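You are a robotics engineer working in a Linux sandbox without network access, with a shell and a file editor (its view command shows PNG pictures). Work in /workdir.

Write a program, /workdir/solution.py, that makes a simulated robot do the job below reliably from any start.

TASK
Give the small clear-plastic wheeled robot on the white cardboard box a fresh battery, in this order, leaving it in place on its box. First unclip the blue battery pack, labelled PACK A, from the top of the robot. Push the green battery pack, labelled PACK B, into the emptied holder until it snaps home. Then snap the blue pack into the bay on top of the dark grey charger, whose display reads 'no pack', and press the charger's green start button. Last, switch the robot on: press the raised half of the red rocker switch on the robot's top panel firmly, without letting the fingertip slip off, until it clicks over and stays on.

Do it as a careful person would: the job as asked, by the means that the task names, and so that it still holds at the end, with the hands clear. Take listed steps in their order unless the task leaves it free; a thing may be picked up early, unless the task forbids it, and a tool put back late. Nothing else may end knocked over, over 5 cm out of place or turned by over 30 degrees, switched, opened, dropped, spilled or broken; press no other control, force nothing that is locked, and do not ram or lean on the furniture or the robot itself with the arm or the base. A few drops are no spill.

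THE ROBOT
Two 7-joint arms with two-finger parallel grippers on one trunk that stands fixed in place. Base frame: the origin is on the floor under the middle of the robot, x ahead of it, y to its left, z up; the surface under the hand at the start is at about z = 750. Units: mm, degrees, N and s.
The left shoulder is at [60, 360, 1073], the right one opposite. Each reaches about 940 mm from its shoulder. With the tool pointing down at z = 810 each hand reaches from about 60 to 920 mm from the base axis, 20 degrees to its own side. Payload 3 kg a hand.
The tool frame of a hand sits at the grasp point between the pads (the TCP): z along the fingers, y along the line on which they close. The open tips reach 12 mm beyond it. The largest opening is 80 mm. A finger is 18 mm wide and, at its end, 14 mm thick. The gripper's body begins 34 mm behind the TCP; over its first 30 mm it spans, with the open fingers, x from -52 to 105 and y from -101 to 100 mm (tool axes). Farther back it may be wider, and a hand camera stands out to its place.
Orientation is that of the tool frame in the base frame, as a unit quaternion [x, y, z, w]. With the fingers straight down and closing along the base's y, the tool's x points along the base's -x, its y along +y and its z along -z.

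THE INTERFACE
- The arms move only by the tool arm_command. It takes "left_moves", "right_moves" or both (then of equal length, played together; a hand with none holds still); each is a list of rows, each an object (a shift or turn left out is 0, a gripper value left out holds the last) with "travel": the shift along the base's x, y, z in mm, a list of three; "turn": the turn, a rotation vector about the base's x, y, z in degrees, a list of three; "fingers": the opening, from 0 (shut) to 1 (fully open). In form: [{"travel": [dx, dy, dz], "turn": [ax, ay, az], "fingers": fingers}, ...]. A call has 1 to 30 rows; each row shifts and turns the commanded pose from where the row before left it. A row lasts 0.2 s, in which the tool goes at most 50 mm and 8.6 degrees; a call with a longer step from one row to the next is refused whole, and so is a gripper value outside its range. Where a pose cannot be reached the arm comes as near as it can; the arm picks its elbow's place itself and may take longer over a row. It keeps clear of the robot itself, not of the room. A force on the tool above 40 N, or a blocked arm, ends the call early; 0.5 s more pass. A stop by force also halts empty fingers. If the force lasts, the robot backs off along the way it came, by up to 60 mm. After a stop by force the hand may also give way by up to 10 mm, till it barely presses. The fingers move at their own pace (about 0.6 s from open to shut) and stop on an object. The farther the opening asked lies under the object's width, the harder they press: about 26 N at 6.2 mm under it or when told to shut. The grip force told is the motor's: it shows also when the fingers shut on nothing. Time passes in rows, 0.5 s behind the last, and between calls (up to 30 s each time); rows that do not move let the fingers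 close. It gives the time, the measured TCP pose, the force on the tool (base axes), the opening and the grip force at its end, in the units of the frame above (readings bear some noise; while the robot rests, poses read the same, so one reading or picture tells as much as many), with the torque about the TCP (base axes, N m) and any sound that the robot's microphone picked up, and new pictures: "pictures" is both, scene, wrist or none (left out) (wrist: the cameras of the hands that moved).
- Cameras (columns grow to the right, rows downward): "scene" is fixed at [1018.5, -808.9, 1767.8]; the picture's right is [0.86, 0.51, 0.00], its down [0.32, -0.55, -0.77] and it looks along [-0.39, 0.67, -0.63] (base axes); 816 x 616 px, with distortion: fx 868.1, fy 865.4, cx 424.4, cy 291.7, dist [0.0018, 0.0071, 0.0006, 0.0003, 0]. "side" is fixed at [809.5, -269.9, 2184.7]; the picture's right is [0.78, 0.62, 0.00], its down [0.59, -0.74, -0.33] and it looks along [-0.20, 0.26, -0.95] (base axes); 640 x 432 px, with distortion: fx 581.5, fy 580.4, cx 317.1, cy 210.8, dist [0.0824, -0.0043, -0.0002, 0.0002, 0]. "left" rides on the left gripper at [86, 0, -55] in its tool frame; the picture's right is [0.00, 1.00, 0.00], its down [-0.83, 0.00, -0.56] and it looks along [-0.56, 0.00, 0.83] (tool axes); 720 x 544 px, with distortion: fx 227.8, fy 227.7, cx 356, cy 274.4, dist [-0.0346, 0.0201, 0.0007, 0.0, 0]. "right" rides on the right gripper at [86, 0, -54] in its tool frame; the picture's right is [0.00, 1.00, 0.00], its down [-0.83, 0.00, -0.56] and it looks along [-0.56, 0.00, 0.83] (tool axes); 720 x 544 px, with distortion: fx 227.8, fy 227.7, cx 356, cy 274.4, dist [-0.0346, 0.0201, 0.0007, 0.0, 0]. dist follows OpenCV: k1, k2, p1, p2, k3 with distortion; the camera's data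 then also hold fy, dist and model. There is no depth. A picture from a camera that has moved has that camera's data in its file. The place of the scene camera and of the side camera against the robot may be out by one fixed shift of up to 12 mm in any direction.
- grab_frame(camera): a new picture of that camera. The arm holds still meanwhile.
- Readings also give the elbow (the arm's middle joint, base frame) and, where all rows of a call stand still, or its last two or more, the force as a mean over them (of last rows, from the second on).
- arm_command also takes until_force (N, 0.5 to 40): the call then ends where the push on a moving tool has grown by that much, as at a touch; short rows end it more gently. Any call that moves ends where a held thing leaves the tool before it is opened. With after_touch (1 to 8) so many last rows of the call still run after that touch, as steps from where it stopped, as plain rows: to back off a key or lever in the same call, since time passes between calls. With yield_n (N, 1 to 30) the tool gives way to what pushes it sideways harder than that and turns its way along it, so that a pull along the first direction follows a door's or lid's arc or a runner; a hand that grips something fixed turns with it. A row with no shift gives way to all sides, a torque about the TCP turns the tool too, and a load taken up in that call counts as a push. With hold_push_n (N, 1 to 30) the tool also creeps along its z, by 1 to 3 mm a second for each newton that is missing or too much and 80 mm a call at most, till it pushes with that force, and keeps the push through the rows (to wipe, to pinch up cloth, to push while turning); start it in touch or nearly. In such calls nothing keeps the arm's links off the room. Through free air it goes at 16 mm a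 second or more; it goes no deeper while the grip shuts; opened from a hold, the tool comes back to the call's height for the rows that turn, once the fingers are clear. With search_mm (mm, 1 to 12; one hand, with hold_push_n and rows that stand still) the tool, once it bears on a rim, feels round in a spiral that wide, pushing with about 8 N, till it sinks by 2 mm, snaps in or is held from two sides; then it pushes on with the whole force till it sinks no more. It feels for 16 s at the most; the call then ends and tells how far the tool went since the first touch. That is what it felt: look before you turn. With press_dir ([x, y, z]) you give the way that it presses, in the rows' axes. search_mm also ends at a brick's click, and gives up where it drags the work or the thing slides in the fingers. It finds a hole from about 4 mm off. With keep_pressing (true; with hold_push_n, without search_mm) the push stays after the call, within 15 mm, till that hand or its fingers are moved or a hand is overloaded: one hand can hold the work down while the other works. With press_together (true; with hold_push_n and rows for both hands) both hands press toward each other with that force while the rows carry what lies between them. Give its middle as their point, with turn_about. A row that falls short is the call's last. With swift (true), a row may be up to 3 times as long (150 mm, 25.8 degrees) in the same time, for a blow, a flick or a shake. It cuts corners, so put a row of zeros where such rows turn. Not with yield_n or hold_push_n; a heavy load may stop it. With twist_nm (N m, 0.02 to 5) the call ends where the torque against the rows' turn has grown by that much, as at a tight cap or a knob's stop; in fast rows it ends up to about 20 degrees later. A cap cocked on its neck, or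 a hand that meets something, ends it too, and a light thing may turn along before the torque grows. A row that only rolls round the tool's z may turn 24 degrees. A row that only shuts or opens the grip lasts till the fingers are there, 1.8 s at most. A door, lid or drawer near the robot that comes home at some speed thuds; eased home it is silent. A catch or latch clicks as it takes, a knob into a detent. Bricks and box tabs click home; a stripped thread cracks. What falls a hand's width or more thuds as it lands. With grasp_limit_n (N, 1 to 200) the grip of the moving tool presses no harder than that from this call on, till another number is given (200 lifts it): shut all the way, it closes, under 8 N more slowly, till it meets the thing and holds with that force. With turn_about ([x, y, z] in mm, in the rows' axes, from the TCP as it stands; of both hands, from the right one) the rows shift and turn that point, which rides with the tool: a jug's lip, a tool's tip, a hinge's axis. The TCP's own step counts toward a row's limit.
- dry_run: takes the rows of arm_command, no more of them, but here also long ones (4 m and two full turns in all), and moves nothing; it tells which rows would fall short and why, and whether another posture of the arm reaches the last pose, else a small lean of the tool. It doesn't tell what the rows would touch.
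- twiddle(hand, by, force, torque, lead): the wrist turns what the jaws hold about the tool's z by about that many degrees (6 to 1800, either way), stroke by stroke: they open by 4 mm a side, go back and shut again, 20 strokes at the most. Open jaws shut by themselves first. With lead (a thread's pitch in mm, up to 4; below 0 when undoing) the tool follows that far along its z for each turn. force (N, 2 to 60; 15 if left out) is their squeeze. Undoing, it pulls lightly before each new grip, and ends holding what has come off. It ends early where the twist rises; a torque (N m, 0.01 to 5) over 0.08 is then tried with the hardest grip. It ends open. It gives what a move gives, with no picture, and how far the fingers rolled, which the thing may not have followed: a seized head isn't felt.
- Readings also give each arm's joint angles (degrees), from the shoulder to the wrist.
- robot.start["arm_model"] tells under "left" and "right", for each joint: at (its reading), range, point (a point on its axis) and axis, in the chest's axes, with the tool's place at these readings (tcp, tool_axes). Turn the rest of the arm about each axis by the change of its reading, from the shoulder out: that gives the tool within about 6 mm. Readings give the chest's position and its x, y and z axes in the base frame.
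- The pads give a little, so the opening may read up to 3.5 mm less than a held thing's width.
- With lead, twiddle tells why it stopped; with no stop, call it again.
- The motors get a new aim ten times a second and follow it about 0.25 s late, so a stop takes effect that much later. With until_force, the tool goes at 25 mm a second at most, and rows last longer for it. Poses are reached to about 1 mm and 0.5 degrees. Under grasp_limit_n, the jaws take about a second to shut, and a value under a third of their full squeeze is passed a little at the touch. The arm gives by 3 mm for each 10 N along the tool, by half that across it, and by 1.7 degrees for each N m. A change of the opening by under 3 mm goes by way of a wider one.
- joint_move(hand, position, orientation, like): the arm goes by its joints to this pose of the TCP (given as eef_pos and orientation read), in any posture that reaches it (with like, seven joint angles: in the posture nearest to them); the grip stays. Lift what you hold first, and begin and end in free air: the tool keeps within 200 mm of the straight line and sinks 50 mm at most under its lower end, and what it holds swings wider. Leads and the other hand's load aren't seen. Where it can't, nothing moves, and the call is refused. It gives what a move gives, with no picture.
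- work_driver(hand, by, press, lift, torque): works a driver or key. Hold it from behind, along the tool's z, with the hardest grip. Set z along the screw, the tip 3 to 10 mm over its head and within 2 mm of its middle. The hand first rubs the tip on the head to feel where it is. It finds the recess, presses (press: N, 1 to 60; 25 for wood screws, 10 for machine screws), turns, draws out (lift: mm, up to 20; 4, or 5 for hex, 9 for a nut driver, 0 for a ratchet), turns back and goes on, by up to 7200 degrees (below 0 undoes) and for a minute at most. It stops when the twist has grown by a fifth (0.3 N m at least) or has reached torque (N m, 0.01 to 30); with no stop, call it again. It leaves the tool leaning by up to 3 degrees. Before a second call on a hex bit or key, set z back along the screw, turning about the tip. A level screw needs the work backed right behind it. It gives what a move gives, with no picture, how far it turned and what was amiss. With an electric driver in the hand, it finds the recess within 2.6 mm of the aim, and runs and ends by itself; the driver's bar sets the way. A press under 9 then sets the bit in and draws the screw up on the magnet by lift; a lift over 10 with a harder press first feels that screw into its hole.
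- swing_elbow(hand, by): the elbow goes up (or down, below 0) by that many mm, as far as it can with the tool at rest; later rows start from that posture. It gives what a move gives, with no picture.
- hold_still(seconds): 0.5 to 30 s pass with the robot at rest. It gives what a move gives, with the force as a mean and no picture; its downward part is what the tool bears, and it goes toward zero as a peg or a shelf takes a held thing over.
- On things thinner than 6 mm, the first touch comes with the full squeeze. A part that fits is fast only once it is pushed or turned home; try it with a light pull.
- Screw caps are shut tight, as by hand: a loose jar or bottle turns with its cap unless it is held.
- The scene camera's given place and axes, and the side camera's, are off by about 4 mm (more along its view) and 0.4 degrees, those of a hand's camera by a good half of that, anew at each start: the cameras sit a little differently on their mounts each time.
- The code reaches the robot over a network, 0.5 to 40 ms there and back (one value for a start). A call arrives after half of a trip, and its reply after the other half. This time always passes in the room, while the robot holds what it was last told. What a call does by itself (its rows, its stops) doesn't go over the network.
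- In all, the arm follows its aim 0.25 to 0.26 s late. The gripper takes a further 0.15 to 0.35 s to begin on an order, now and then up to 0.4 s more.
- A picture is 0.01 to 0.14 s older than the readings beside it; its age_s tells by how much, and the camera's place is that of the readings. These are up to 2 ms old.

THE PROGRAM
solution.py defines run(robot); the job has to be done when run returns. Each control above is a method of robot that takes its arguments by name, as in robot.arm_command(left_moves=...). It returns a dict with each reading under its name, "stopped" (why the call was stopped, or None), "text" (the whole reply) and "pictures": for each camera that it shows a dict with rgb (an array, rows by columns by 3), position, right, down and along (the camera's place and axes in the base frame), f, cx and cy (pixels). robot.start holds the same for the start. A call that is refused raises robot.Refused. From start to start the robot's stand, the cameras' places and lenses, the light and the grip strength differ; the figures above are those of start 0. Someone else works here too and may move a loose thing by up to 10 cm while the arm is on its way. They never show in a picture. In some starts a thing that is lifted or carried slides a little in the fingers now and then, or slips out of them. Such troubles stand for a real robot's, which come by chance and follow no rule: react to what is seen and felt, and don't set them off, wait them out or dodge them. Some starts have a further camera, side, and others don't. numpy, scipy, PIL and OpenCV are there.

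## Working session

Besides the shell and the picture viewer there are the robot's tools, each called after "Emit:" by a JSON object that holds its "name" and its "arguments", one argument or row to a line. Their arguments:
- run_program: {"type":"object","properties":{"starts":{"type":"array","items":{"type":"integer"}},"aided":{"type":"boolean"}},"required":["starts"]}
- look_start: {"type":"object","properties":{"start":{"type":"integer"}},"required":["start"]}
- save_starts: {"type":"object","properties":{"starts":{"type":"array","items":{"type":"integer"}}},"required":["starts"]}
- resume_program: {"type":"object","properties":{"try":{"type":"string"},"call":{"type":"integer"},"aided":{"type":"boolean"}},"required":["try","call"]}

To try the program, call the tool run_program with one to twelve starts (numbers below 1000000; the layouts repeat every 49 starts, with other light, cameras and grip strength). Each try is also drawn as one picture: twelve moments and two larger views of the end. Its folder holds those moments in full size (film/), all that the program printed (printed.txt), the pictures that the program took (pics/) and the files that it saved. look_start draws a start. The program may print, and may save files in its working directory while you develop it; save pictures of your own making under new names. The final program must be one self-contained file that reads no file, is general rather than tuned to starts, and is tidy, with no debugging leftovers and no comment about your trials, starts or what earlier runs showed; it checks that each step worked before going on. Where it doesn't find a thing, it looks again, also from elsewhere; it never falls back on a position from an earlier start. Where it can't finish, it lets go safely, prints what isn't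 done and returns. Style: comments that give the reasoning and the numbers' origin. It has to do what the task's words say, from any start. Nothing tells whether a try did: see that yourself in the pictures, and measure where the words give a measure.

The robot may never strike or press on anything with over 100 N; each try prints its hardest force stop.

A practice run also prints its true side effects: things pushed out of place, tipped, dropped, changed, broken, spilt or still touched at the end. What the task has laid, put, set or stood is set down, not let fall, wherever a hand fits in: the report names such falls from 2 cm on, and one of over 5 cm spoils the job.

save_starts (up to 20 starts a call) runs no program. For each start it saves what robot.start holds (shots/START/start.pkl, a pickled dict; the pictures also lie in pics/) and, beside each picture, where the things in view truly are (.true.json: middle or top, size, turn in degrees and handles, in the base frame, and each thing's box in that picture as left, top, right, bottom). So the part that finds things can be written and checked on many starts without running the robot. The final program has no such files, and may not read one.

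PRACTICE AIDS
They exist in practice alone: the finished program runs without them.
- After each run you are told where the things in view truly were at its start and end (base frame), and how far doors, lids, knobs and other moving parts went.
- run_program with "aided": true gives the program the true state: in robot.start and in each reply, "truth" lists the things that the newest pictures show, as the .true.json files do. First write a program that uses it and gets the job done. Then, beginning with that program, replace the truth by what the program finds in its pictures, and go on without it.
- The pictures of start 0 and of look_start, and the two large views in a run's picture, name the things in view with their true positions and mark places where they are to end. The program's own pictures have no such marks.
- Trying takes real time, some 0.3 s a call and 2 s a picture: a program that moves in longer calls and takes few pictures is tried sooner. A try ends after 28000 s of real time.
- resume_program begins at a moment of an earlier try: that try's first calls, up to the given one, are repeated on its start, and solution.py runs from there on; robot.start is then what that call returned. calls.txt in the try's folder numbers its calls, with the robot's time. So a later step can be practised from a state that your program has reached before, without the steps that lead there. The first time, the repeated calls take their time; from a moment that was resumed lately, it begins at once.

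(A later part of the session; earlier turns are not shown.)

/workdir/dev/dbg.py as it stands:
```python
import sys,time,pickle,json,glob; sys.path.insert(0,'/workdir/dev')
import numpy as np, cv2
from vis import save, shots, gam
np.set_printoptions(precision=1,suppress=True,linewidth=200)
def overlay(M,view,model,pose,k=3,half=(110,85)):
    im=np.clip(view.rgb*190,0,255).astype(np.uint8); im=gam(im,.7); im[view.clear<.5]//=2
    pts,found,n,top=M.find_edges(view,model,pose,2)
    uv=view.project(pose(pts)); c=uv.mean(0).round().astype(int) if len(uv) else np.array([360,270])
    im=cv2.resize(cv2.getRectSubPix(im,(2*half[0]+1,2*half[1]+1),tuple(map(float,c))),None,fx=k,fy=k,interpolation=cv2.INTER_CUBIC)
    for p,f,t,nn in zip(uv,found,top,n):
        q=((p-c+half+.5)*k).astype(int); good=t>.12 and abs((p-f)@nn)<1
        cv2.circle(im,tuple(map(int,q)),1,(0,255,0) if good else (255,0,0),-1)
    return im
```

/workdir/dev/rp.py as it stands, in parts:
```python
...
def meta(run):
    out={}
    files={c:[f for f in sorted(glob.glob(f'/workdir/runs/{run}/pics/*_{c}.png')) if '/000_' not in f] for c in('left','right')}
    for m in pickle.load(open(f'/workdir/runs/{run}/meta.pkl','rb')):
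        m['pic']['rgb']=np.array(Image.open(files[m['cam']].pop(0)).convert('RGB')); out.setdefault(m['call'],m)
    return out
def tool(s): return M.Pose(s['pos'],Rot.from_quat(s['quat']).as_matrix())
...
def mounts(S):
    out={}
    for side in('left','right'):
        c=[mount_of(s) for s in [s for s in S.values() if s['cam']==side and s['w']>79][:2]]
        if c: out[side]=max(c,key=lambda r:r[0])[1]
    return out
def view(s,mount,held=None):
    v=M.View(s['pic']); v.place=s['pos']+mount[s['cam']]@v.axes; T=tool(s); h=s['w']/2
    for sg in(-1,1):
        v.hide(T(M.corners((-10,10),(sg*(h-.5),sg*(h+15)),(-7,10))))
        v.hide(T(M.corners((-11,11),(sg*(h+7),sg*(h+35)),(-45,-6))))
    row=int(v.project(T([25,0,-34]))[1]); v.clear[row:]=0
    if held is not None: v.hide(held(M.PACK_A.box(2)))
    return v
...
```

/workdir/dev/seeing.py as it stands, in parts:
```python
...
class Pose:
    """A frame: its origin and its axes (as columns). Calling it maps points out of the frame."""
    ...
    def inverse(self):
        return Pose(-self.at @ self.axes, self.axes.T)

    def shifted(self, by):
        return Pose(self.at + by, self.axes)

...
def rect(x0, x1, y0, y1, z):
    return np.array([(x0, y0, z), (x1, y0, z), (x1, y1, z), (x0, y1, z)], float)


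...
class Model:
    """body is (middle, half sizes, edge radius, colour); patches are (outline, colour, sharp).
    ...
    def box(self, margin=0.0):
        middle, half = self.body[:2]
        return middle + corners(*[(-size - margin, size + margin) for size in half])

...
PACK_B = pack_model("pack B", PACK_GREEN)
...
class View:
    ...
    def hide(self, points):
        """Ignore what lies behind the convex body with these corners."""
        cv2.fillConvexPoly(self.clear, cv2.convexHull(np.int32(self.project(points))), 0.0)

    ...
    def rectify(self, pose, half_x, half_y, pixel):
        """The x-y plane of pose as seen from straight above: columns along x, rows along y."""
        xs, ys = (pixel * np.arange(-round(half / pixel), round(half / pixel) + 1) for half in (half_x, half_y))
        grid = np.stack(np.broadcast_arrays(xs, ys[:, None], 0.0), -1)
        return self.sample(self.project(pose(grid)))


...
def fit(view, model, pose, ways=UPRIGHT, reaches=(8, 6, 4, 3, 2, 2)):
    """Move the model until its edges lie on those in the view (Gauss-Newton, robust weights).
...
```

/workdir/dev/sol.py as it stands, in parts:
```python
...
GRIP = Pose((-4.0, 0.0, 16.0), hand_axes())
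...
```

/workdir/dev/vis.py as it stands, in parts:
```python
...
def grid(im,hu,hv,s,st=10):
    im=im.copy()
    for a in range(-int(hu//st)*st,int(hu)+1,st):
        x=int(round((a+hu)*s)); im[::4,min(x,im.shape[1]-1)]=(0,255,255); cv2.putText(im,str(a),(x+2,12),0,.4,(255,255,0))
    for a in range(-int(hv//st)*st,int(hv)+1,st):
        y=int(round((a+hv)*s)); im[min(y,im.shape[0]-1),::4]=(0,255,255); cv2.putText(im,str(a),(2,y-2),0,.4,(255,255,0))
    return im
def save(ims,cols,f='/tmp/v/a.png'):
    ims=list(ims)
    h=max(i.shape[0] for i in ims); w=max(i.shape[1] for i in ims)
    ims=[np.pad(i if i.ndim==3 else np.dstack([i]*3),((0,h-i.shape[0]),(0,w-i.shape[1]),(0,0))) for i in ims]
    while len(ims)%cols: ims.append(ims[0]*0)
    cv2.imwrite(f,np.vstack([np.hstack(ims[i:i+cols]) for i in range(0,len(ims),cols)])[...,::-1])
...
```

View /tmp/v/a.png

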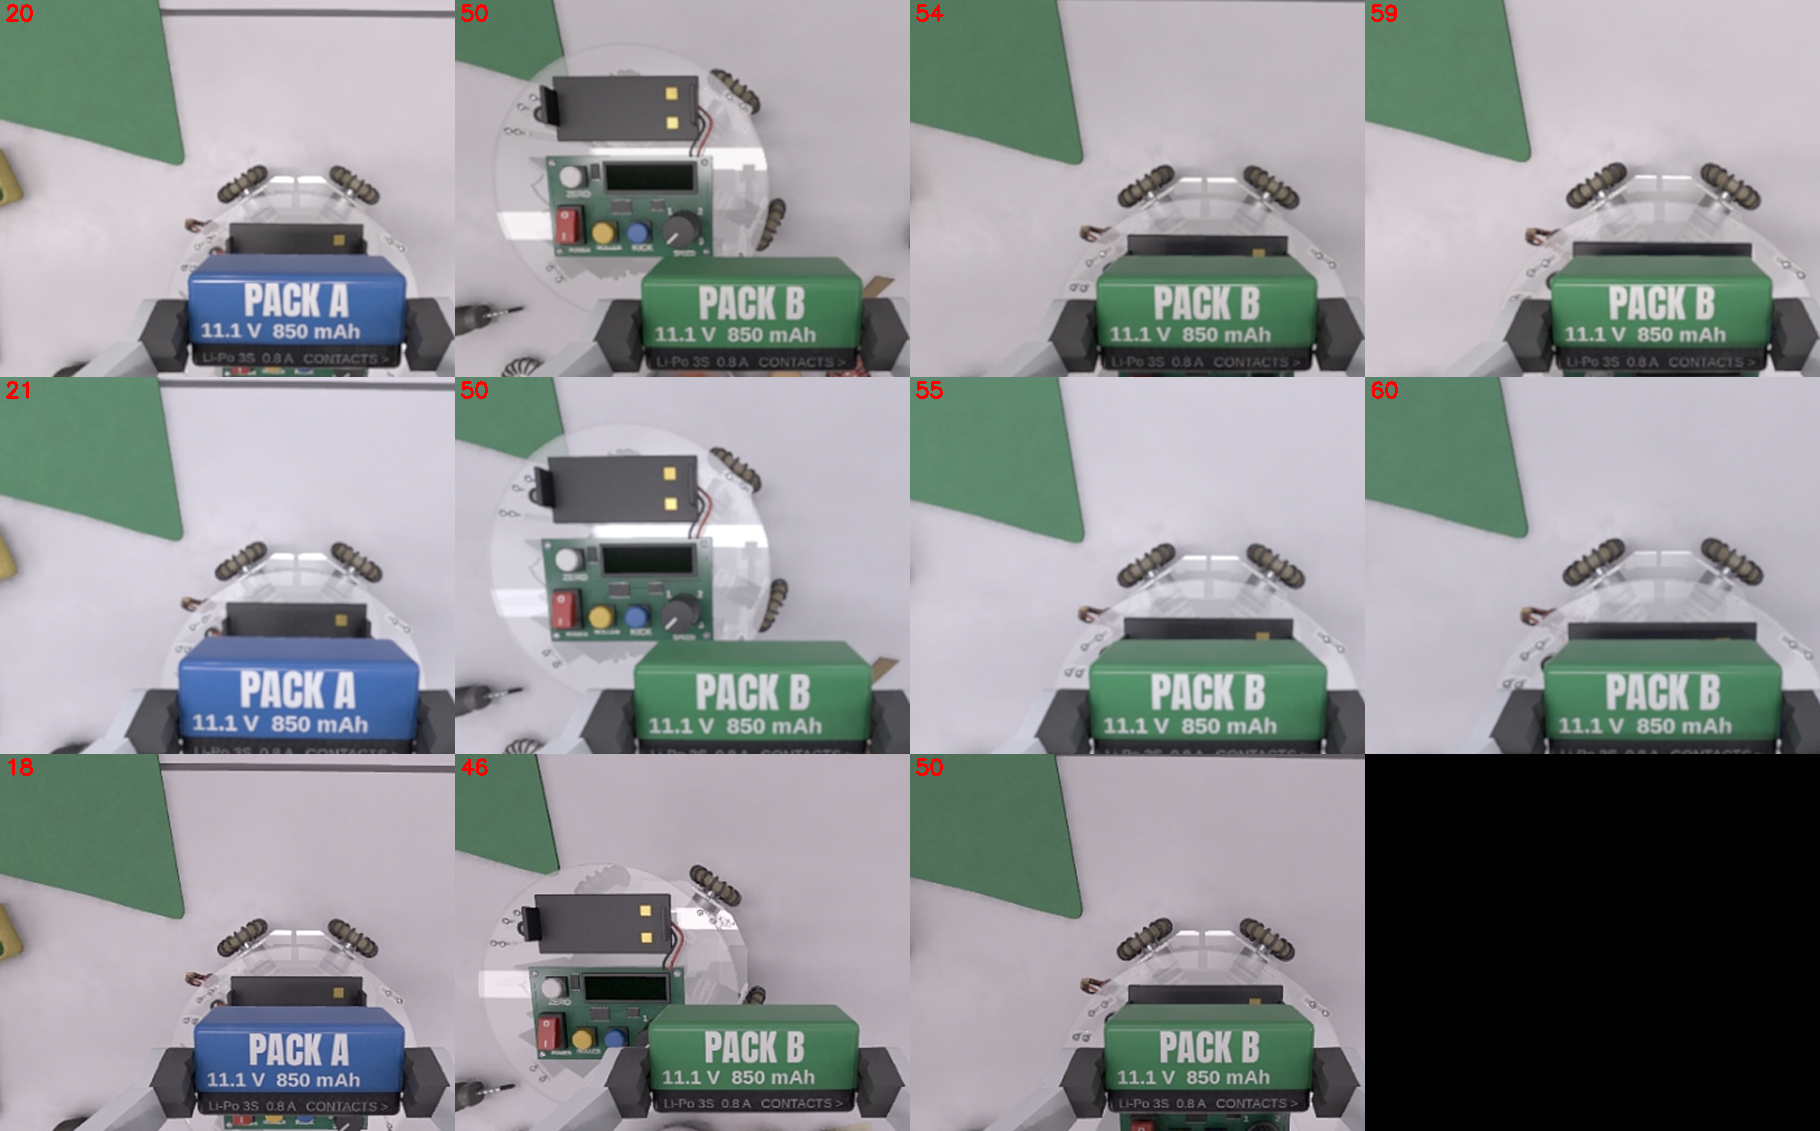

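```bash
cd /workdir/dev; cat > t18.py <<'E'
from rp import *
ims=[]
for run,k,at in [('026_start31338',50,(924,282,917)),('026_start512345',50,(924,232,917)),('019_start114',46,(924,232,917)),('026_start31338',54,(924,282,917))]:
    S=meta(run); mt=mounts(S); v=view(S[k],mt)
    q,p=M.fit(v,M.ROBOT,M.Pose(at)); print(q,p.at,p.heading)
    rgb,_=v.rectify(M.Pose(p.at if k!=54 else at),30,55,0.125)
    ims.append(grid(gam(np.uint8(np.clip(rgb*220,0,255))),30,55,8,10))
save(ims,4)
E
python t18.py
```

```text
0.83125 [924.1 282.4 917. ] 0.24910413391044606Traceback (most recent call last):
  File "/workdir/dev/t18.py", line 7, in <module>
    ims.append(grid(gam(np.uint8(np.clip(rgb*220,0,255))),30,55,8,10))
               ^^^^
NameError: name 'grid' is not defined
```

View /tmp/v/a.png

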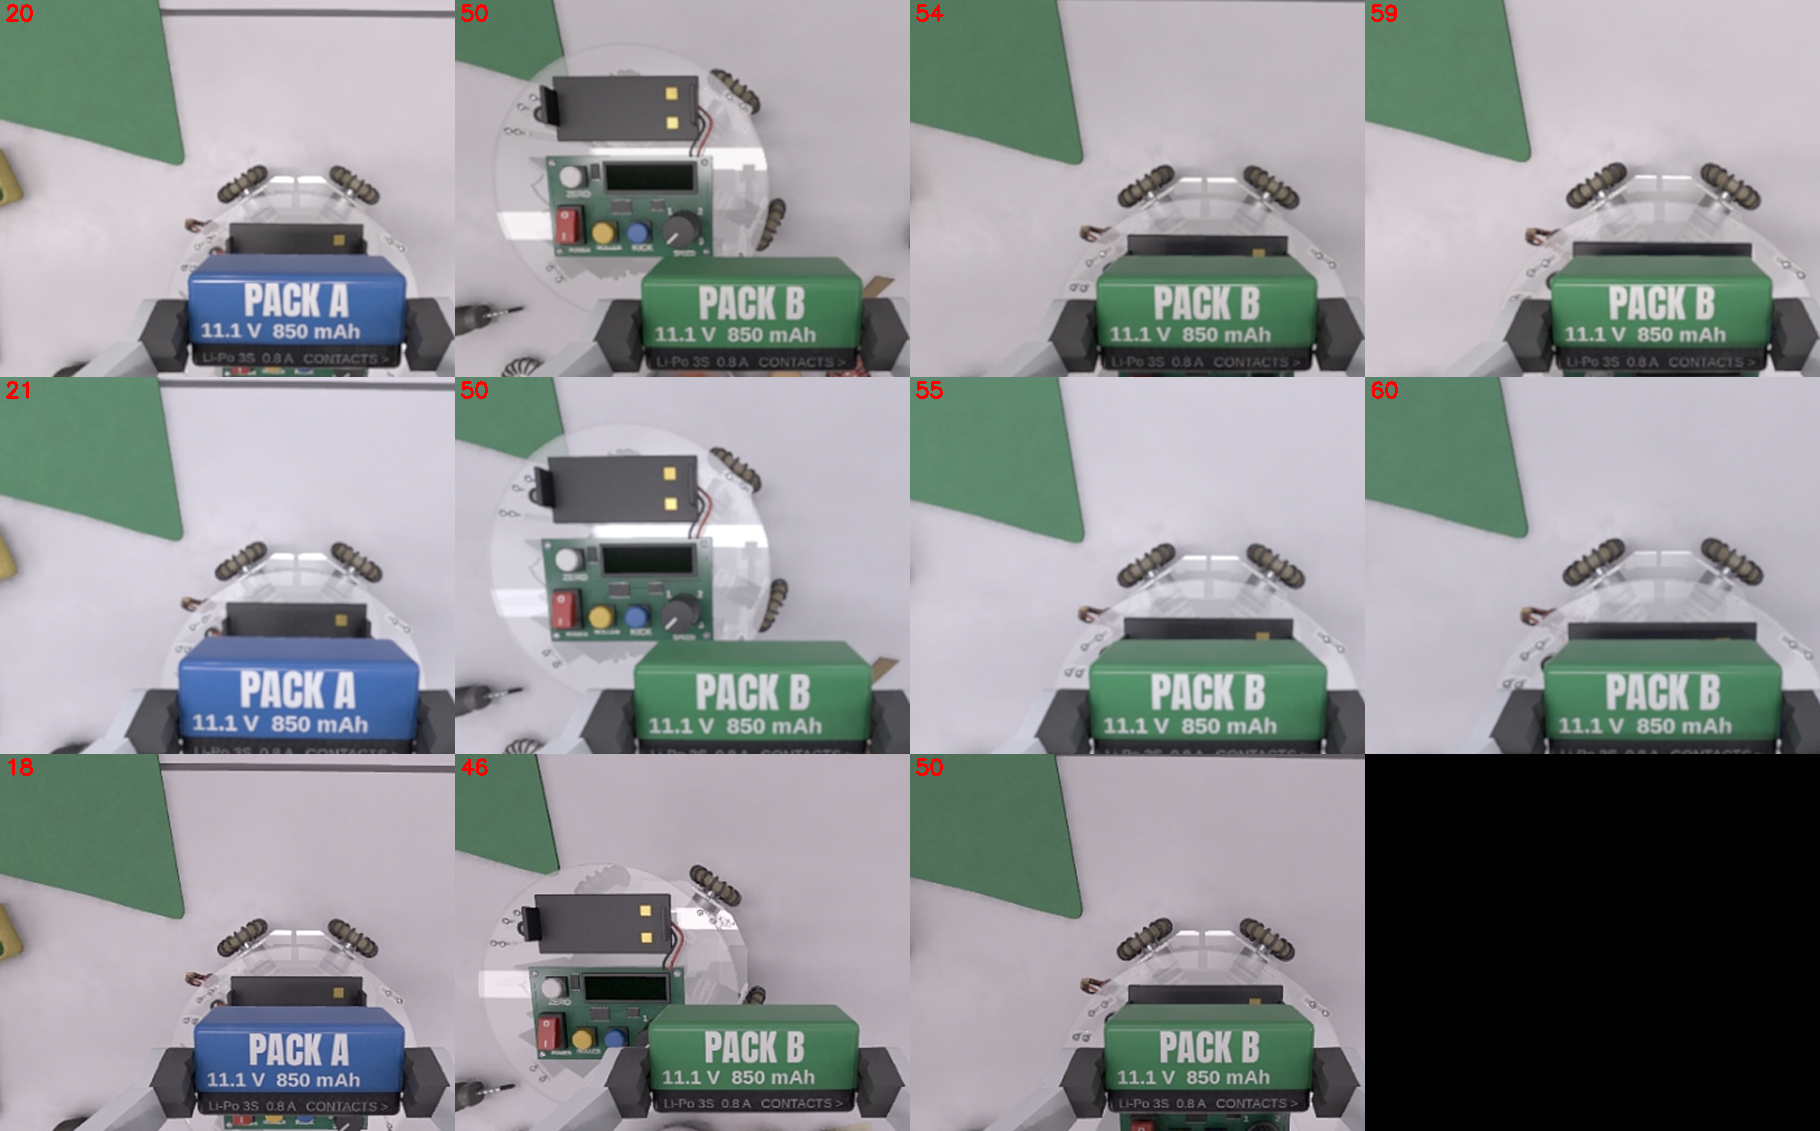

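```bash
cd /workdir/dev; sed -i '1a from vis import grid' t18.py; python t18.py
```

```text
0.83125 [924.1 282.4 917. ] 0.24910413391044606
0.8625 [923.9 233.3 916.3] 0.3824582375073297
0.8357142857142857 [924.7 231.7 918.4] 0.004760851499182725
0.59375 [923.7 281.9 916.2] 0.35821653507655177
```

View /tmp/v/a.png

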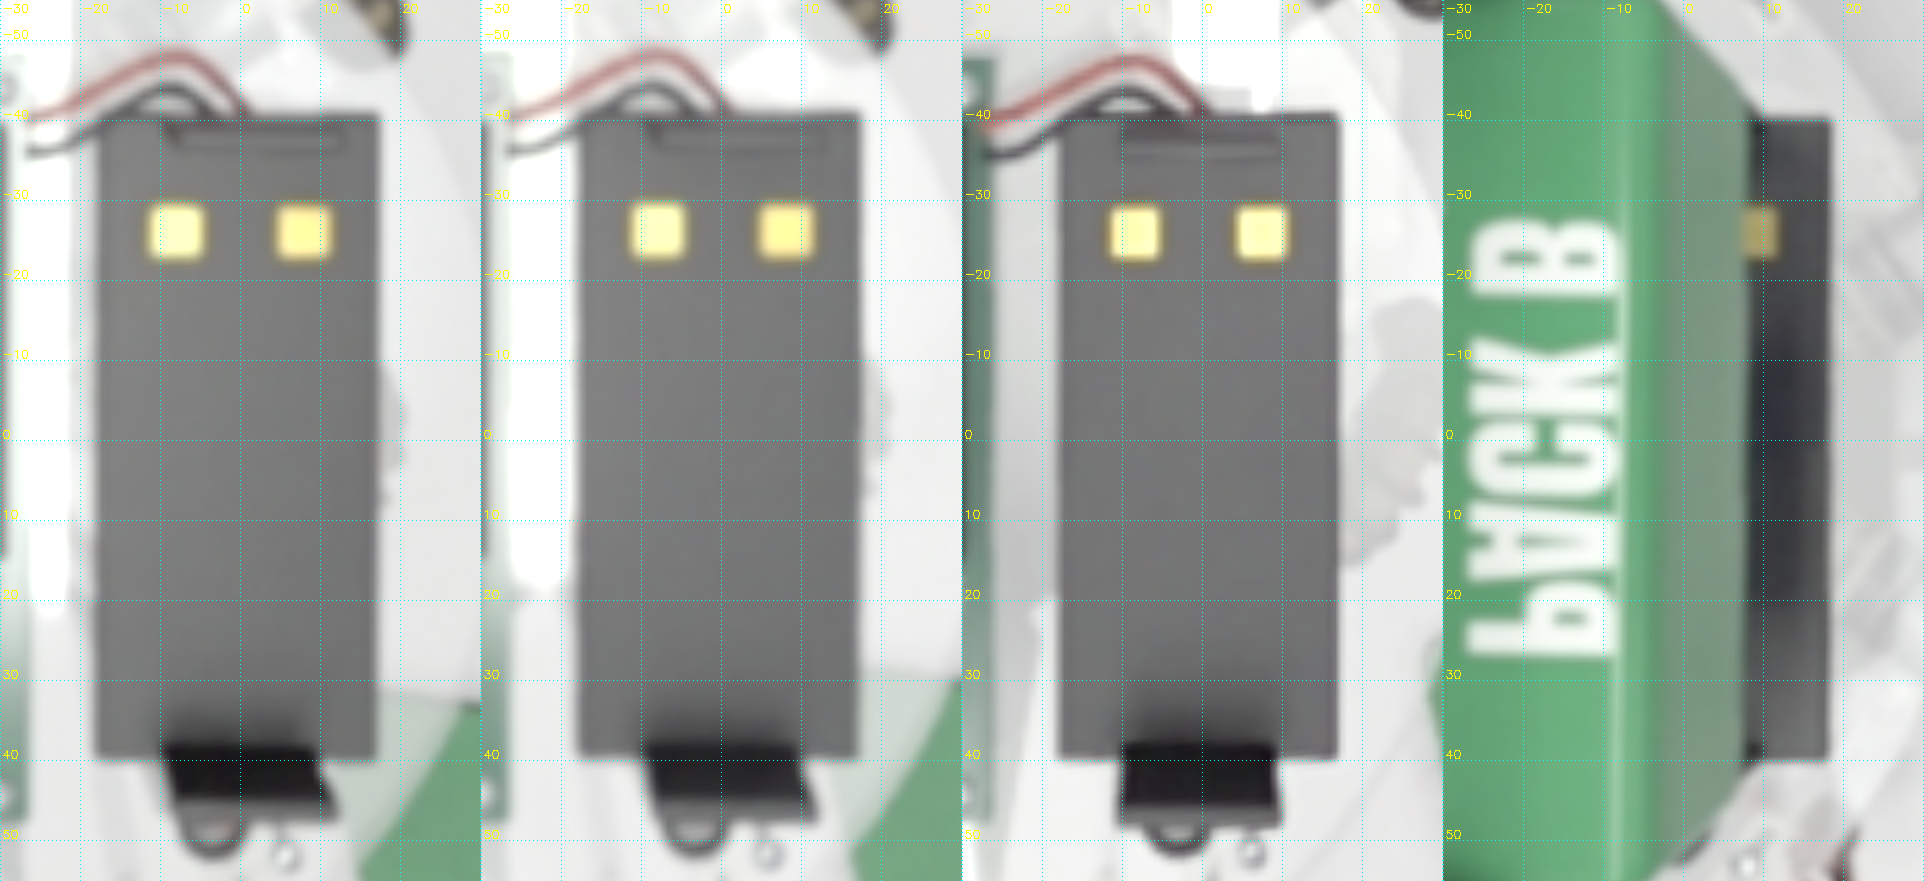

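```bash
cd /workdir/dev; cat > t18.py <<'E'
from rp import *
import re
CONT=[(M.rect(5.0, 11.0, -29.0, -23.0, 0.0), M.GOLD, True),(M.rect(-11.0, -5.0, -29.0, -23.0, 0.0), M.GOLD, True)]
PL=[(M.rect(-17.9,17.9,-39.9,39.9,0),M.BLACK,True)]
E1=M.Model("e",M.PANEL+PL+CONT); E2=M.Model("e",PL+CONT)
LAY=[(0,0),(100,-50),(100,0),(50,50),(50,0)]
rows=[]
for run in sorted(glob.glob('/workdir/runs/026_*')+glob.glob('/workdir/runs/019_*')):
    run=run.split('/')[-1]; st=int(run.split('start')[1]); off=LAY[st%49%5]; T=M.Pose((824+off[0],282+off[1],917))
    try: S=meta(run)
    except Exception as e: print(run,e); continue
    mt=mounts(S)
    ks=[k for k,s in S.items() if s['cam']=='left' and 60<s['w']<75 and s['pos'][0]>720 and s['pos'][1]>100 and k>30][:4 if run[:3]=='026' else 2]
    for k in ks:
        s=S[k]; v=view(s,mt); q,p=M.fit(v,M.PACK_B,tool(s)*M.GRIP.inverse(),M.ANY_WAY); v.hide(p(M.PACK_B.box(2)))
        o=[]
        for m,w in (M.ROBOT,M.UPRIGHT),(E1,M.UPRIGHT),(E1,M.FLAT),(E2,M.FLAT):
            q,e=M.fit(v,m,T.shifted((.7,-.7,0)),w); o.append('%.2f %5.1f %5.1f %5.1f %5.1f'%(q,*(e.at-T.at),e.heading))
        print(run[-6:],k,int(s['pos'][2]),' | '.join(o))
E
python t18.py
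```

```text
art113 45 1003 0.95  -0.1  -0.1   0.8   0.0 | 0.88  -0.4   0.5  -0.0   0.1 | 0.88  -0.4   0.5   0.0   0.1 | 0.81  -0.5   0.4   0.0   0.3
art113 50 976 0.86  -0.4   0.6  -0.1   0.3 | 0.90   0.4   0.6   0.8   0.2 | 0.83  -0.1   1.0   0.0   0.6 | 0.94   0.3  -0.1   0.0   0.2
art114 46 1004 0.96   0.8  -0.3   1.5   0.0 | 0.89   0.4   0.1   0.7  -0.0 | 0.88   0.3   0.7   0.0   0.1 | 0.81   0.3   0.3   0.0   0.0
art114 50 977 0.89  -0.1   0.7  -0.3   0.3 | 0.90   0.9   0.5   0.8   0.3 | 0.88   0.4   1.0   0.0   0.6 | 0.94   0.8  -0.2   0.0   0.1
art115 233 1004 0.96   0.3  -0.5   1.4  -0.2 | 0.89  -0.1   0.2   0.4  -0.2 | 0.89  -0.1   0.6   0.0  -0.1 | 0.81  -0.2   0.3   0.0   0.0
art115 237 977 0.84   0.0  -0.1   0.1   0.1 | 0.86   0.7  -0.1   0.8   0.1 | 0.82   0.2   0.3   0.0   0.4 | 0.94   0.6  -0.9   0.0   0.0
art116 47 1000 0.94  -0.2   2.5   0.7   0.4 | 0.88  -0.6   3.2  -0.3   0.5 | 0.88  -0.6   3.0   0.0   0.5 | 0.81  -0.7   3.1   0.0   0.6
art116 52 976 0.82  -0.4   3.1  -0.1   0.6 | 0.87   0.2   3.0   0.6   0.5 | 0.84  -0.2   3.4   0.0   0.9 | 0.94   0.1   2.5   0.0   0.5
art117 46 1004 0.96   0.2  -0.5   0.6  -0.2 | 0.89  -0.0  -0.1  -0.1  -0.2 | 0.89   0.0  -0.2   0.0  -0.2 | 0.81  -0.1  -0.2   0.0   0.0
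art117 49 976 0.89  -0.2  -0.4   0.1  -0.6 | 0.88   0.2   0.3   0.3  -0.0 | 0.88   0.1   0.3   0.0  -0.0 | 0.97   0.1   0.8   0.0  -0.0
art118 48 1003 0.92   0.2  -0.4   0.5  -0.2 | 0.87  -0.0   0.1  -0.1  -0.1 | 0.86  -0.0   0.0   0.0  -0.1 | 0.81  -0.1   0.0   0.0   0.0
art118 53 974 0.85  -0.2   0.2   0.2   0.1 | 0.89   0.3   0.2   0.7   0.1 | 0.82  -0.0   0.6   0.0   0.4 | 0.94   0.2   0.6   0.0   0.0
art119 53 1004 0.97   0.4  -1.0   1.6  -0.1 | 0.89  -0.0  -0.4   0.8  -0.1 | 0.89  -0.1   0.3   0.0   0.0 | 0.81  -0.1  -0.0   0.0   0.1
art119 58 977 0.83   0.1   0.6   0.1   0.2 | 0.86   0.9   0.3   0.9  -0.0 | 0.79   0.3   1.1   0.0   0.6 | 0.94   0.7  -0.2   0.0  -0.1
art120 45 1002 0.94   0.5  -1.4   0.3  -0.5 | 0.89   0.3  -0.9  -0.3  -0.4 | 0.88   0.4  -1.1   0.0  -0.4 | 0.81   0.3  -1.1   0.0  -0.2
art120 49 974 0.83   0.0  -0.3   0.1   0.0 | 0.87   0.5  -0.5   0.6  -0.1 | 0.88   0.2  -0.1   0.0   0.2 | 0.97   0.5  -0.1   0.0  -0.3
art121 46 1004 0.93   0.8  -1.1   0.9  -0.2 | 0.84   0.3  -0.4  -0.1  -0.2 | 0.85   0.3  -0.5   0.0  -0.3 | 0.81   0.2  -0.4   0.0  -0.2
art121 50 976 0.88   0.3  -0.1  -0.3   0.0 | 0.93   0.9  -0.3   0.3  -0.1 | 0.89   0.8  -0.3   0.0  -0.1 | 0.94   0.9   0.2   0.0  -0.2
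art122 46 1003 0.94   0.2   0.5   0.8   0.0 | 0.89  -0.1   1.0   0.3   0.2 | 0.89  -0.1   1.2   0.0   0.2 | 0.81  -0.1   1.2   0.0   0.2
art122 51 976 0.87  -0.3   1.2  -0.5   0.5 | 0.86   0.3   0.9   0.1   0.3 | 0.87   0.2   0.8   0.0   0.2 | 0.94   0.3   0.5   0.0   0.2
art123 48 1001 0.94   0.8   0.1   1.1   0.0 | 0.86   0.6   0.6   0.4   0.1 | 0.86   0.5   1.0   0.0   0.2 | 0.81   0.5   0.7   0.0   0.2
art123 53 977 0.85   0.2   0.9  -0.7   0.3 | 0.86   0.8   0.9  -0.0   0.3 | 0.87   0.9   0.8   0.0   0.2 | 0.94   0.9   1.0   0.0   0.1
art124 47 1004 0.96   1.3  -0.3   0.7  -0.1 | 0.90   1.1   0.2   0.1  -0.0 | 0.89   1.1   0.3   0.0  -0.0 | 0.81   1.0   0.1   0.0   0.2
art124 51 976 0.87   0.7   0.3  -0.1   0.3 | 0.89   1.4  -0.0   0.7   0.0 | 0.87   1.0   0.6   0.0   0.5 | 0.94   1.2  -0.3   0.0   0.0
art118 49 1002 0.77   0.5  -0.9  -0.3  -0.5 | 0.77   0.3  -0.4  -1.1  -0.5 | 0.79   0.2  -1.1   0.0  -0.7 | 0.81  -0.0  -0.8   0.0  -0.4
art118 54 975 0.86  -0.3   0.3  -0.2   0.2 | 0.87   0.2  -0.1   0.3  -0.1 | 0.90  -0.0   0.2   0.0   0.1 | 0.97   0.1  -0.4   0.0  -0.2
art118 59 961 0.78  -0.2   0.1  -0.0  -0.0 | 0.84   0.7   0.1   0.7  -0.0 | 0.81   0.2   0.6   0.0   0.4 | 0.97   0.5   0.6   0.0  -0.1
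art118 63 953 0.81   0.3  -0.1   0.1  -0.2 | 0.81   0.3  -0.1   0.1  -0.2 | 0.83   0.2  -0.2   0.0  -0.3 | 0.00   0.7  -0.7   0.0  -0.0
t31338 50 1001 0.87   0.1   0.4   0.1   0.2 | 0.84  -0.1   0.6  -0.5   0.2 | 0.86  -0.2   0.3   0.0   0.1 | 0.80  -0.4   0.4   0.0   0.3
t31338 54 975 0.85  -0.1  -0.0  -0.6   0.4 | 0.88   0.6  -0.3   0.1   0.2 | 0.88   0.6  -0.2   0.0   0.3 | 0.94   0.6   0.2   0.0   0.2
t31338 59 960 0.98   0.0  -1.1  -0.3  -0.4 | 0.97   0.4  -0.5  -0.2   0.2 | 0.99   0.5  -0.4   0.0   0.2 | 1.00   0.5   0.2   0.0   0.3
t31338 63 952 0.89  -0.5  -1.5  -0.4  -0.1 | 0.89  -0.5  -1.5  -0.4  -0.1 | 0.95   0.2  -2.7   0.0  -1.2 | 0.00   0.7  -0.7   0.0  -0.0
512345 50 1004 0.92  -0.1   1.2  -0.6   0.3 | 0.87  -0.2   1.2  -0.9   0.2 | 0.89  -0.3   0.8   0.0   0.1 | 0.82  -0.6   0.9   0.0   0.2
512345 55 975 0.84  -0.2   0.9  -0.3   0.1 | 0.88   0.6   1.0   0.5   0.2 | 0.88   0.3   1.3   0.0   0.4 | 0.94   0.5   0.6   0.0   0.2
512345 60 961 0.77  -0.0   1.0  -0.2   0.1 | 0.84   0.7   1.1   0.5   0.1 | 0.80   0.5   1.0   0.0   0.1 | 0.97   0.6   1.6   0.0   0.1
512345 65 954 0.74   0.7   1.3  -0.1   0.5 | 0.78   1.5   1.6   0.6   0.5 | 0.74   1.0   2.1   0.0   1.1 | 0.00   0.7  -0.7   0.0  -0.0
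```

```bash
cd /workdir; grep -vE "^  #.*\['pic'\]" runs/019_start118/log.txt | sed -n '18,40p'; grep -h "^held" runs/019_*/log.txt runs/02[036]_*/log.txt | tr -d '[],r' | awk '$2>0.7{print $3,$4,$5,$7}' | python -c "
import sys,numpy as np
a=np.loadtxt(sys.stdin); print(len(a)); print(np.percentile(a,[0,2,10,50,90,98,100],axis=0).round(1))"
```

```text
in1 [] [1.1, -0.6, 3.2] r[-0.0, -0.0, 0.3]
  #59 t95.4 ['heard: snap']
in2 ['snap'] [1.0, -0.9, -1.4] r[0.3, -0.7, 0.3]
seated ['snap'] [1.0, -0.8, -0.6] r[0.0, 0.0, 0.5] 0.74
approach pack A 0.97 [762.7, 36.9, 759.6] r[-0.3, 0.3, 0.0]
take right [-0.0, -0.0, -0.0] r[-0.0, -0.0, -0.0] 72.00 26.00
held 0.91 [2.5, -0.1, -3.4] r[0.2, 0.3, -0.2]
held 0.98 [2.6, -0.1, -3.4] r[0.1, 0.4, -0.6]
approach the charger 0.96 [586.3, -200.1, 786.8] r[0.0, 0.0, 0.1]
held 0.87 [2.3, -0.2, -3.2] r[0.2, 1.5, -0.2]
hover 0.98 [586.0, -200.0, 787.0] r[0.0, 0.0, 0.0]
in1 [] [0.2, 0.7, 1.3] r[0.0, 0.2, -0.1]
in2 [] [0.1, 0.6, 1.3] r[0.0, 0.3, -0.1]
seated [] [0.4, 0.5, 0.5] r[0.0, 0.0, -0.4] 0.80
  #102 t156.1 ['heard: snap']
seated ['snap'] [1.2, 0.6, 0.7] r[0.0, 0.0, -0.4] 0.85
approach the charger 0.89 [586.4, -199.6, 787.0] r[0.0, 0.0, 0.1]
lettering 16.00
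  #114 t173.6 ['heard: click']
approach the charger 0.91 [586.5, -199.5, 786.9] r[0.0, 0.0, 0.2]
lettering 13.50
approach the robot 0.99 [824.5, 280.5, 917.3] r[0.0, 0.0, -0.3]
  #128 t199.4 ['heard: click']
509
[[-1.550e+01 -3.900e+00 -4.900e+00 -1.491e+02]
 [-1.400e+00 -3.000e-01 -2.300e+00 -1.300e+00]
 [-9.000e-01 -2.000e-01 -9.000e-01 -5.000e-01]
 [ 0.000e+00  0.000e+00  1.000e-01  1.000e-01]
 [ 1.000e+00  1.000e-01  1.100e+00  1.100e+00]
 [ 2.200e+00  2.000e-01  3.600e+00  1.700e+00]
 [ 1.230e+01  6.100e+00  3.690e+01  6.100e+00]]
```

```bash
cd /workdir; sed -n '/def start_charger/,/def switch_on/p' runs/019_start113/solution.py; for r in runs/019_* runs/020_* runs/023_*; do echo $r $(grep -E "lettering|click" $r/log.txt | sed -E "s/ +#[0-9]+ t[0-9.]+ //; s/lettering //; s/heard: //" | tr -d "[]'" | head -8 | tr '\n' ';'); done
```

```text
    def start_charger(self):
        """The button toggles, so the display decides: "85 % +" is set a sixth smaller than "80 %"."""
        arm = self.right
        height = self.lettering(arm, CHARGER, CHARGER_SCREEN)
        self.idle_lettering = self.idle_lettering or height
        if height >= 0.92 * self.idle_lettering:
            # A light touch, then a steady push that just holds the button (under 3 N) down. A stop
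            # at a force, or a harder push, makes the finger bounce, and each bounce switches.
            self.poise(arm, self.places[CHARGER](START_BUTTON), self.places[CHARGER].heading, lean=0.0)
            arm.feel(-9 * Z, force=1.0, step=0.5)
            arm.command([{"travel": [0, 0, 0]}] * 8, hold_push_n=3.7)
            self.withdraw(arm)
            height = self.lettering(arm, CHARGER, CHARGER_SCREEN)
        if not 0 < height < 0.92 * self.idle_lettering:
            raise Trouble("the charger's display does not show charging")

    def switch_on(self):
runs/019_start113 16.25;click;13.25;click;7.75;
runs/019_start114 16.50;click;13.75;click;7.50;
runs/019_start115 16.25;click;13.50;click;7.50;
runs/019_start116 16.00;click;13.50;click;7.75;
runs/019_start117 16.25;click;13.25;click;7.25;
runs/019_start118 16.00;click;13.50;click;7.25;
runs/019_start119 15.75;click;13.25;click;7.50;
runs/019_start120 16.00;click;13.25;click;7.25;
runs/019_start121 16.25;click;13.50;click;7.75;
runs/019_start122 16.50;click, click;16.25;16.25;click;13.50;click;7.25;
runs/019_start123 15.75;click;13.00;click;8.00;
runs/019_start124 16.00;click;13.25;click;7.75;
runs/020_start0 16.25;click, click;16.25;16.25;click;13.50;click;7.75;
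runs/020_start1 16.25;click;13.25;click;7.75;
runs/020_start2 16.00;click;13.00;click;7.25;
runs/020_start3 16.00;click;13.50;click;7.50;
runs/020_start4
runs/020_start5 16.25;click;13.50;click;8.00;
runs/023_start1003 16.00;click;13.25;click;7.50;
runs/023_start20457
runs/023_start31338
runs/023_start47001
runs/023_start512345 16.00;click;16.00;16.00;click;13.00;click;0.00;
runs/023_start65432 16.00;click;13.25;click;8.00;
runs/023_start777777
runs/023_start900013
```

```bash
cd /workdir/runs; for r in 017_start110 018_start110 021_start4 022_start110; do echo "=== $r"; awk '/^AM=/{f=1;next} /^def note/{f=0} f' $r/solution.py | head -50; cat $r/printed.txt | cut -c1-260 | head -30; done
```

```text
=== 017_start110
def run(robot):
    robot.start.setdefault("arm_model", AM)
    job = Job(robot); a = job.right
    button = np.array([633.0, -239.0, 791.0])
    def T(z): return {"travel": [0, 0, z]}
    touch = Pose(button + 12 * Z, hand_axes(0))
    for name, pre, force, n in [("h6", 0, 6, 8), ("h4", 0, 4, 8), ("h10", 0, 10, 8), ("f1+h6", 1.0, 6, 8), ("f1+h10", 1.0, 10, 8), ("h6 n3", 0, 6, 3)]:
        out = []
        for h in (0.5, 1.5, 2.5, 3.5, 4.5, 5.5, 7.0):
            a.settle(touch.shifted(h * Z)); job.state["sounds"] = []
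            n0 = z0 = 0
            if pre:
                a.feel(-10 * Z, pre, step=0.5); n0 = len(job.state["sounds"]); z0 = a.pose.at[2] - touch.at[2]
            s = a.command([T(0)] * n, hold_push_n=force); z = a.pose.at[2] - touch.at[2]; f = a.read("ft_force")[2]
            n1 = len(job.state["sounds"])
            a.rise(12)
            out.append(f"{n0}/{n1}/{len(job.state['sounds'])}({z0:.1f},{z:.1f},{f:.0f})" + ("!" + s[-12:] if s else ""))
        print(name, "|", " ".join(out))


h6 | 0/1/1(0.0,-1.6,7) 0/1/1(0.0,-1.7,6) 0/1/1(0.0,-1.7,7) 0/1/1(0.0,-1.6,7) 0/1/1(0.0,-1.7,5) 0/1/1(0.0,-1.6,6) 0/2/2(0.0,-1.6,6)
h4 | 0/1/1(0.0,-1.6,4) 0/1/1(0.0,-1.4,4) 0/1/1(0.0,-1.4,3) 0/1/1(0.0,-1.6,4) 0/1/1(0.0,-1.6,6) 0/1/1(0.0,-1.6,4) 0/1/1(0.0,-1.4,4)
h10 | 0/2/2(0.0,-1.6,9) 0/4/7(0.0,-1.0,2)!measured one 0/3/3(0.0,-1.6,1)!measured one 0/2/2(0.0,-1.5,11) 0/1/1(0.0,-1.6,9) 0/4/5(0.0,-1.6,2)!measured one 0/2/2(0.0,-1.7,10)
f1+h6 | 0/1/1(0.1,-1.4,6) 0/1/1(0.5,-1.7,6) 0/1/1(0.4,-1.6,8) 0/1/1(0.5,-1.7,6) 0/1/1(0.4,-1.8,7) 0/4/4(0.4,-1.4,7) 0/1/1(0.7,-1.6,7)
f1+h10 | 0/1/1(0.1,-1.7,11) 0/1/1(0.4,-1.7,11) 0/2/2(0.5,-1.7,11) 0/1/1(0.5,-1.8,11) 0/1/1(0.5,-1.8,10) 0/1/1(0.6,-1.5,9) 0/2/2(0.4,-1.0,1)!measured one
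h6 n3 | 0/1/1(0.0,-1.6,5) 0/1/1(0.0,-1.6,5) 0/2/2(0.0,-1.4,2)!measured one 0/1/1(0.0,-1.6,3) 0/1/1(0.0,-1.7,1) 0/1/1(0.0,-1.6,2) 0/0/0(0.0,0.3,1)
=== 018_start110
def run(robot):
    robot.start.setdefault("arm_model", AM)
    job = Job(robot); a = job.right
    button = np.array([633.0, -239.0, 791.0])
    def T(z): return {"travel": [0, 0, z]}
    touch = Pose(button + 12 * Z, hand_axes(0))
    for name, pre, force, n in [("h4", 0, 4, 8), ("h3.5", 0, 3.5, 8), ("h3", 0, 3, 8), ("f1+h4", 1.0, 4, 8), ("f1+h3.5", 1.0, 3.5, 8), ("f1+h3", 1.0, 3, 8), ("h4", 0, 4, 8)]:
        out = []
        for h in np.arange(1.5, 6.1, .4):
            a.settle(touch.shifted(h * Z)); job.state["sounds"] = []
            n0 = z0 = 0
            if pre:
                a.feel(-10 * Z, pre, step=0.5); n0 = len(job.state["sounds"]); z0 = a.pose.at[2] - touch.at[2]
            s = a.command([T(0)] * n, hold_push_n=force); z = a.pose.at[2] - touch.at[2]; f = a.read("ft_force")[2]
            n1 = len(job.state["sounds"])
            a.rise(12)
            out.append(f"{n0}{n1}{len(job.state['sounds'])}({z:.1f},{f:.0f})" + ("!" + s[-12:] if s else ""))
        print(name, "|", " ".join(out))


h4 | 011(-1.4,5) 011(-1.7,4) 011(-1.5,5) 011(-1.5,3) 033(-1.8,5) 011(-1.6,5) 011(-1.7,3) 011(-1.5,3) 011(-1.7,5) 022(-1.5,3) 011(-1.6,5) 022(-1.6,5)
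h3.5 | 022(-1.3,4) 011(-1.7,4) 022(-1.4,4) 011(-1.5,4) 011(-1.6,2) 011(-1.4,2) 011(-1.5,3) 011(-1.3,3) 011(-1.6,5) 011(-1.6,4) 011(-1.6,5) 011(-1.7,5)
h3 | 011(-1.3,3) 011(-1.3,3) 022(-1.7,4) 011(-1.6,5) 011(-1.4,2) 011(-1.4,3) 011(-1.5,2) 011(-1.7,3) 011(-1.3,3) 011(-1.6,1) 011(-1.4,2) 011(-1.7,2)
f1+h4 | 011(-1.8,4) 011(-1.5,2) 011(-1.5,4) 011(-1.8,5) 011(-1.5,4) 011(-1.8,4) 011(-1.6,4) 011(-1.5,3) 011(-1.5,4) 011(-1.6,4) 011(-1.4,4) 011(-1.5,2)
f1+h3.5 | 011(-1.6,5) 011(-1.5,3) 011(-1.6,2) 011(-1.7,6) 011(-1.4,4) 011(-1.7,5) 011(-1.5,4) 011(-1.6,2) 011(-1.5,3) 011(-1.4,3) 011(-1.5,3) 011(-1.5,3)
f1+h3 | 011(-1.5,3) 011(-1.6,3) 011(-1.5,3) 011(-1.6,4) 011(-1.5,3) 011(-1.5,5) 011(-1.6,2) 011(-1.5,2) 011(-1.4,3) 011(-1.5,3) 011(-1.6,5) 011(-1.6,3)
h4 | 022(-1.7,5) 011(-1.5,3) 011(-1.3,3) 011(-1.6,3) 011(-1.6,5) 011(-1.4,3) 011(-1.3,3) 011(-1.6,3) 022(-1.5,3) 011(-1.5,3) 011(-1.8,5) 011(-1.7,6)
=== 021_start4
def run(robot):
    robot.start.setdefault("arm_model", AM)
    job = Job(robot)
    job.places = {ROBOT: Pose((874, 283, 917)), CHARGER: Pose((636, -200, 787)), PACK_A: Pose((790, -10, 763)), PACK_B: Pose((907.8, 151.1, 786.2), turn(np.array([89.2, 13.9, 13.9]), 1))}
    pose = job.places[PACK_B]
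    level_axes = np.argsort(np.abs(pose.axes[2]))[:2]
    for hand, axis, sign in itertools.product(job.arms, level_axes, (1, -1)):
        out = []
        for lean in LEANS:
            across = sign * pose.axes[:, axis]
            up = unit(Z - across[2] * across)
            frame = Pose(pose.at, np.c_[np.cross(across, up), across, up])
            tool = frame * Pose((0, 0, half_height(frame.axes.T @ pose.axes) - 3), hand_axes(lean))
            h = tool(HAND); d = job.from_robot(h)[h[:, 2] < 917].min()
            out.append(f"{lean}:{int(hand.reaches(tool))}{int(hand.reaches(job.over(tool)))} d{d:.0f}")
        print(hand.side, axis, round(frame.heading), out)
    print(robot.dry_run(left_moves=[{"travel": [0, 0, -200], "turn": [0, 0, 100]}])["text"][:600])


left 0 -72 ['26.0:00 d76', '0.0:00 d98', '42.0:00 d70', '-22.0:00 d115']
left 0 108 ['26.0:00 d72', '0.0:00 d47', '42.0:00 d95', '-22.0:00 d32']
left 2 -162 ['26.0:00 d55', '0.0:00 d50', '42.0:00 d54', '-22.0:00 d49']
left 2 18 ['26.0:01 d56', '0.0:00 d53', '42.0:11 d50', '-22.0:00 d49']
right 0 -72 ['26.0:00 d76', '0.0:00 d98', '42.0:00 d70', '-22.0:00 d115']
right 0 108 ['26.0:00 d72', '0.0:00 d47', '42.0:00 d95', '-22.0:00 d32']
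right 2 -162 ['26.0:00 d55', '0.0:00 d50', '42.0:00 d54', '-22.0:00 d49']
right 2 18 ['26.0:00 d56', '0.0:00 d53', '42.0:00 d50', '-22.0:00 d49']
every row is in reach
=== 022_start110
def run(robot):
    robot.start.setdefault("arm_model", AM)
    job = Job(robot); a = job.right
    button = np.array([633.0, -239.0, 791.0])
    def T(z): return {"travel": [0, 0, z]}
    rng = np.random.default_rng(1)
    for force in (1.6, 2.0, 2.4, 2.8, 3.7):
        out = []
        for h in np.linspace(4, 6, 20):
            touch = Pose(button + 12 * Z + rng.normal(0, .6, 3) * [1, 1, 0], hand_axes(0))
            a.settle(touch.shifted(h * Z)); job.state["sounds"] = []
            a.feel(-9 * Z, 1.0, step=0.5); z0 = a.pose.at[2] - touch.at[2]
            s = a.command([T(0)] * 8, hold_push_n=force); z = a.pose.at[2] - touch.at[2]
            a.rise(12)
            out.append((len(job.state['sounds']), z0, z))
        o = np.array(out)
        print(force, "".join(str(int(n)) for n in o[:, 0]), "touch", np.percentile(o[:, 1], [0, 50, 100]).round(1), "end", np.percentile(o[:, 2], [0, 50, 100]).round(1), o[o[:, 0] != 1][:4, 1:].round(1).tolist())


1.6 10110111011101011111 touch [0.1 0.4 0.7] end [-1.1 -0.7 -0.4] [[0.4, -0.5], [0.3, -0.4], [0.6, -0.6], [0.6, -0.7]]
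2.0 11111111111111111111 touch [0.1 0.5 0.7] end [-1.5 -1.1 -0.7] []
2.4 11111111111111111111 touch [0.1 0.4 0.7] end [-1.7 -1.5 -1.3] []
2.8 11111111111111111111 touch [0.1 0.4 0.7] end [-1.8 -1.5 -1.3] []
3.7 21111111111111111111 touch [-0.2  0.4  0.7] end [-1.8 -1.5 -1.3] [[0.1, -1.5]]
```

```bash
cd /workdir/runs; for r in 023_start512345 024_start512345 025_start512345; do echo $r $(sed -n '75p;108p;119,122p;133p;147p;151p' $r/calls.txt | cut -d' ' -f1,2 | tr '\n' ';'); ls $r/film | tr '\n' ' '; echo; done; head -3 024_start512345/calls.txt;  ls 024_start512345/pics | tr '\n' ' '; sed -n 116,150p 023_start512345/calls.txt | cut -d' ' -f1,2 | tr '\n' ';'
```

```text
023_start512345 75 131.5;108 174.2;119 189.5;120 191.6;121 193.1;122 194.4;133 211.7;147 238.9;151 243.9;
00_0s.png 01_25s.png 02_48s.png 03_65s.png 04_85s.png 05_113s.png 06_134s.png 07_171s.png 08_203s.png 09_240s.png 10_300s.png 11_345s.png 
024_start512345 75 130.2;108 173.5;119 187.4;120 189.5;121 191.0;122 192.3;133 209.9;147 235.7;151 240.6;
00_0s.png 01_25s.png 02_42s.png 03_60s.png 04_79s.png 05_98s.png 06_125s.png 07_151s.png 08_177s.png 09_211s.png 10_248s.png 11_279s.png 
025_start512345 75 131.5;108 174.2;119 189.5;120 191.6;121 193.1;122 194.4;133 211.7;147 238.9;151 240.6;
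00_240s.png 01_240s.png 02_253s.png 03_253s.png 04_253s.png 05_266s.png 06_266s.png 07_281s.png 08_281s.png 09_281s.png 10_287s.png 11_287s.png 
1 6.0 s arm_command
2 11.9 s arm_command
3 12.7 s arm_command
182_left.json 182_left.png 183_left.json 183_left.png 195_left.json 195_left.png 116 185.4;117 186.1;118 186.8;119 189.5;120 191.6;121 193.1;122 194.4;123 195.9;124 196.7;125 198.8;126 201.8;127 203.3;128 204.6;129 205.4;130 206.1;131 206.8;132 209.6;133 211.7;134 213.2;135 214.7;136 216.2;137 217.0;138 221.2;139 225.5;140 226.9;141 230.5;142 232.0;143 233.3;144 234.0;145 234.8;146 235.5;147 238.9;148 240.4;149 241.9;150 243.2;
```

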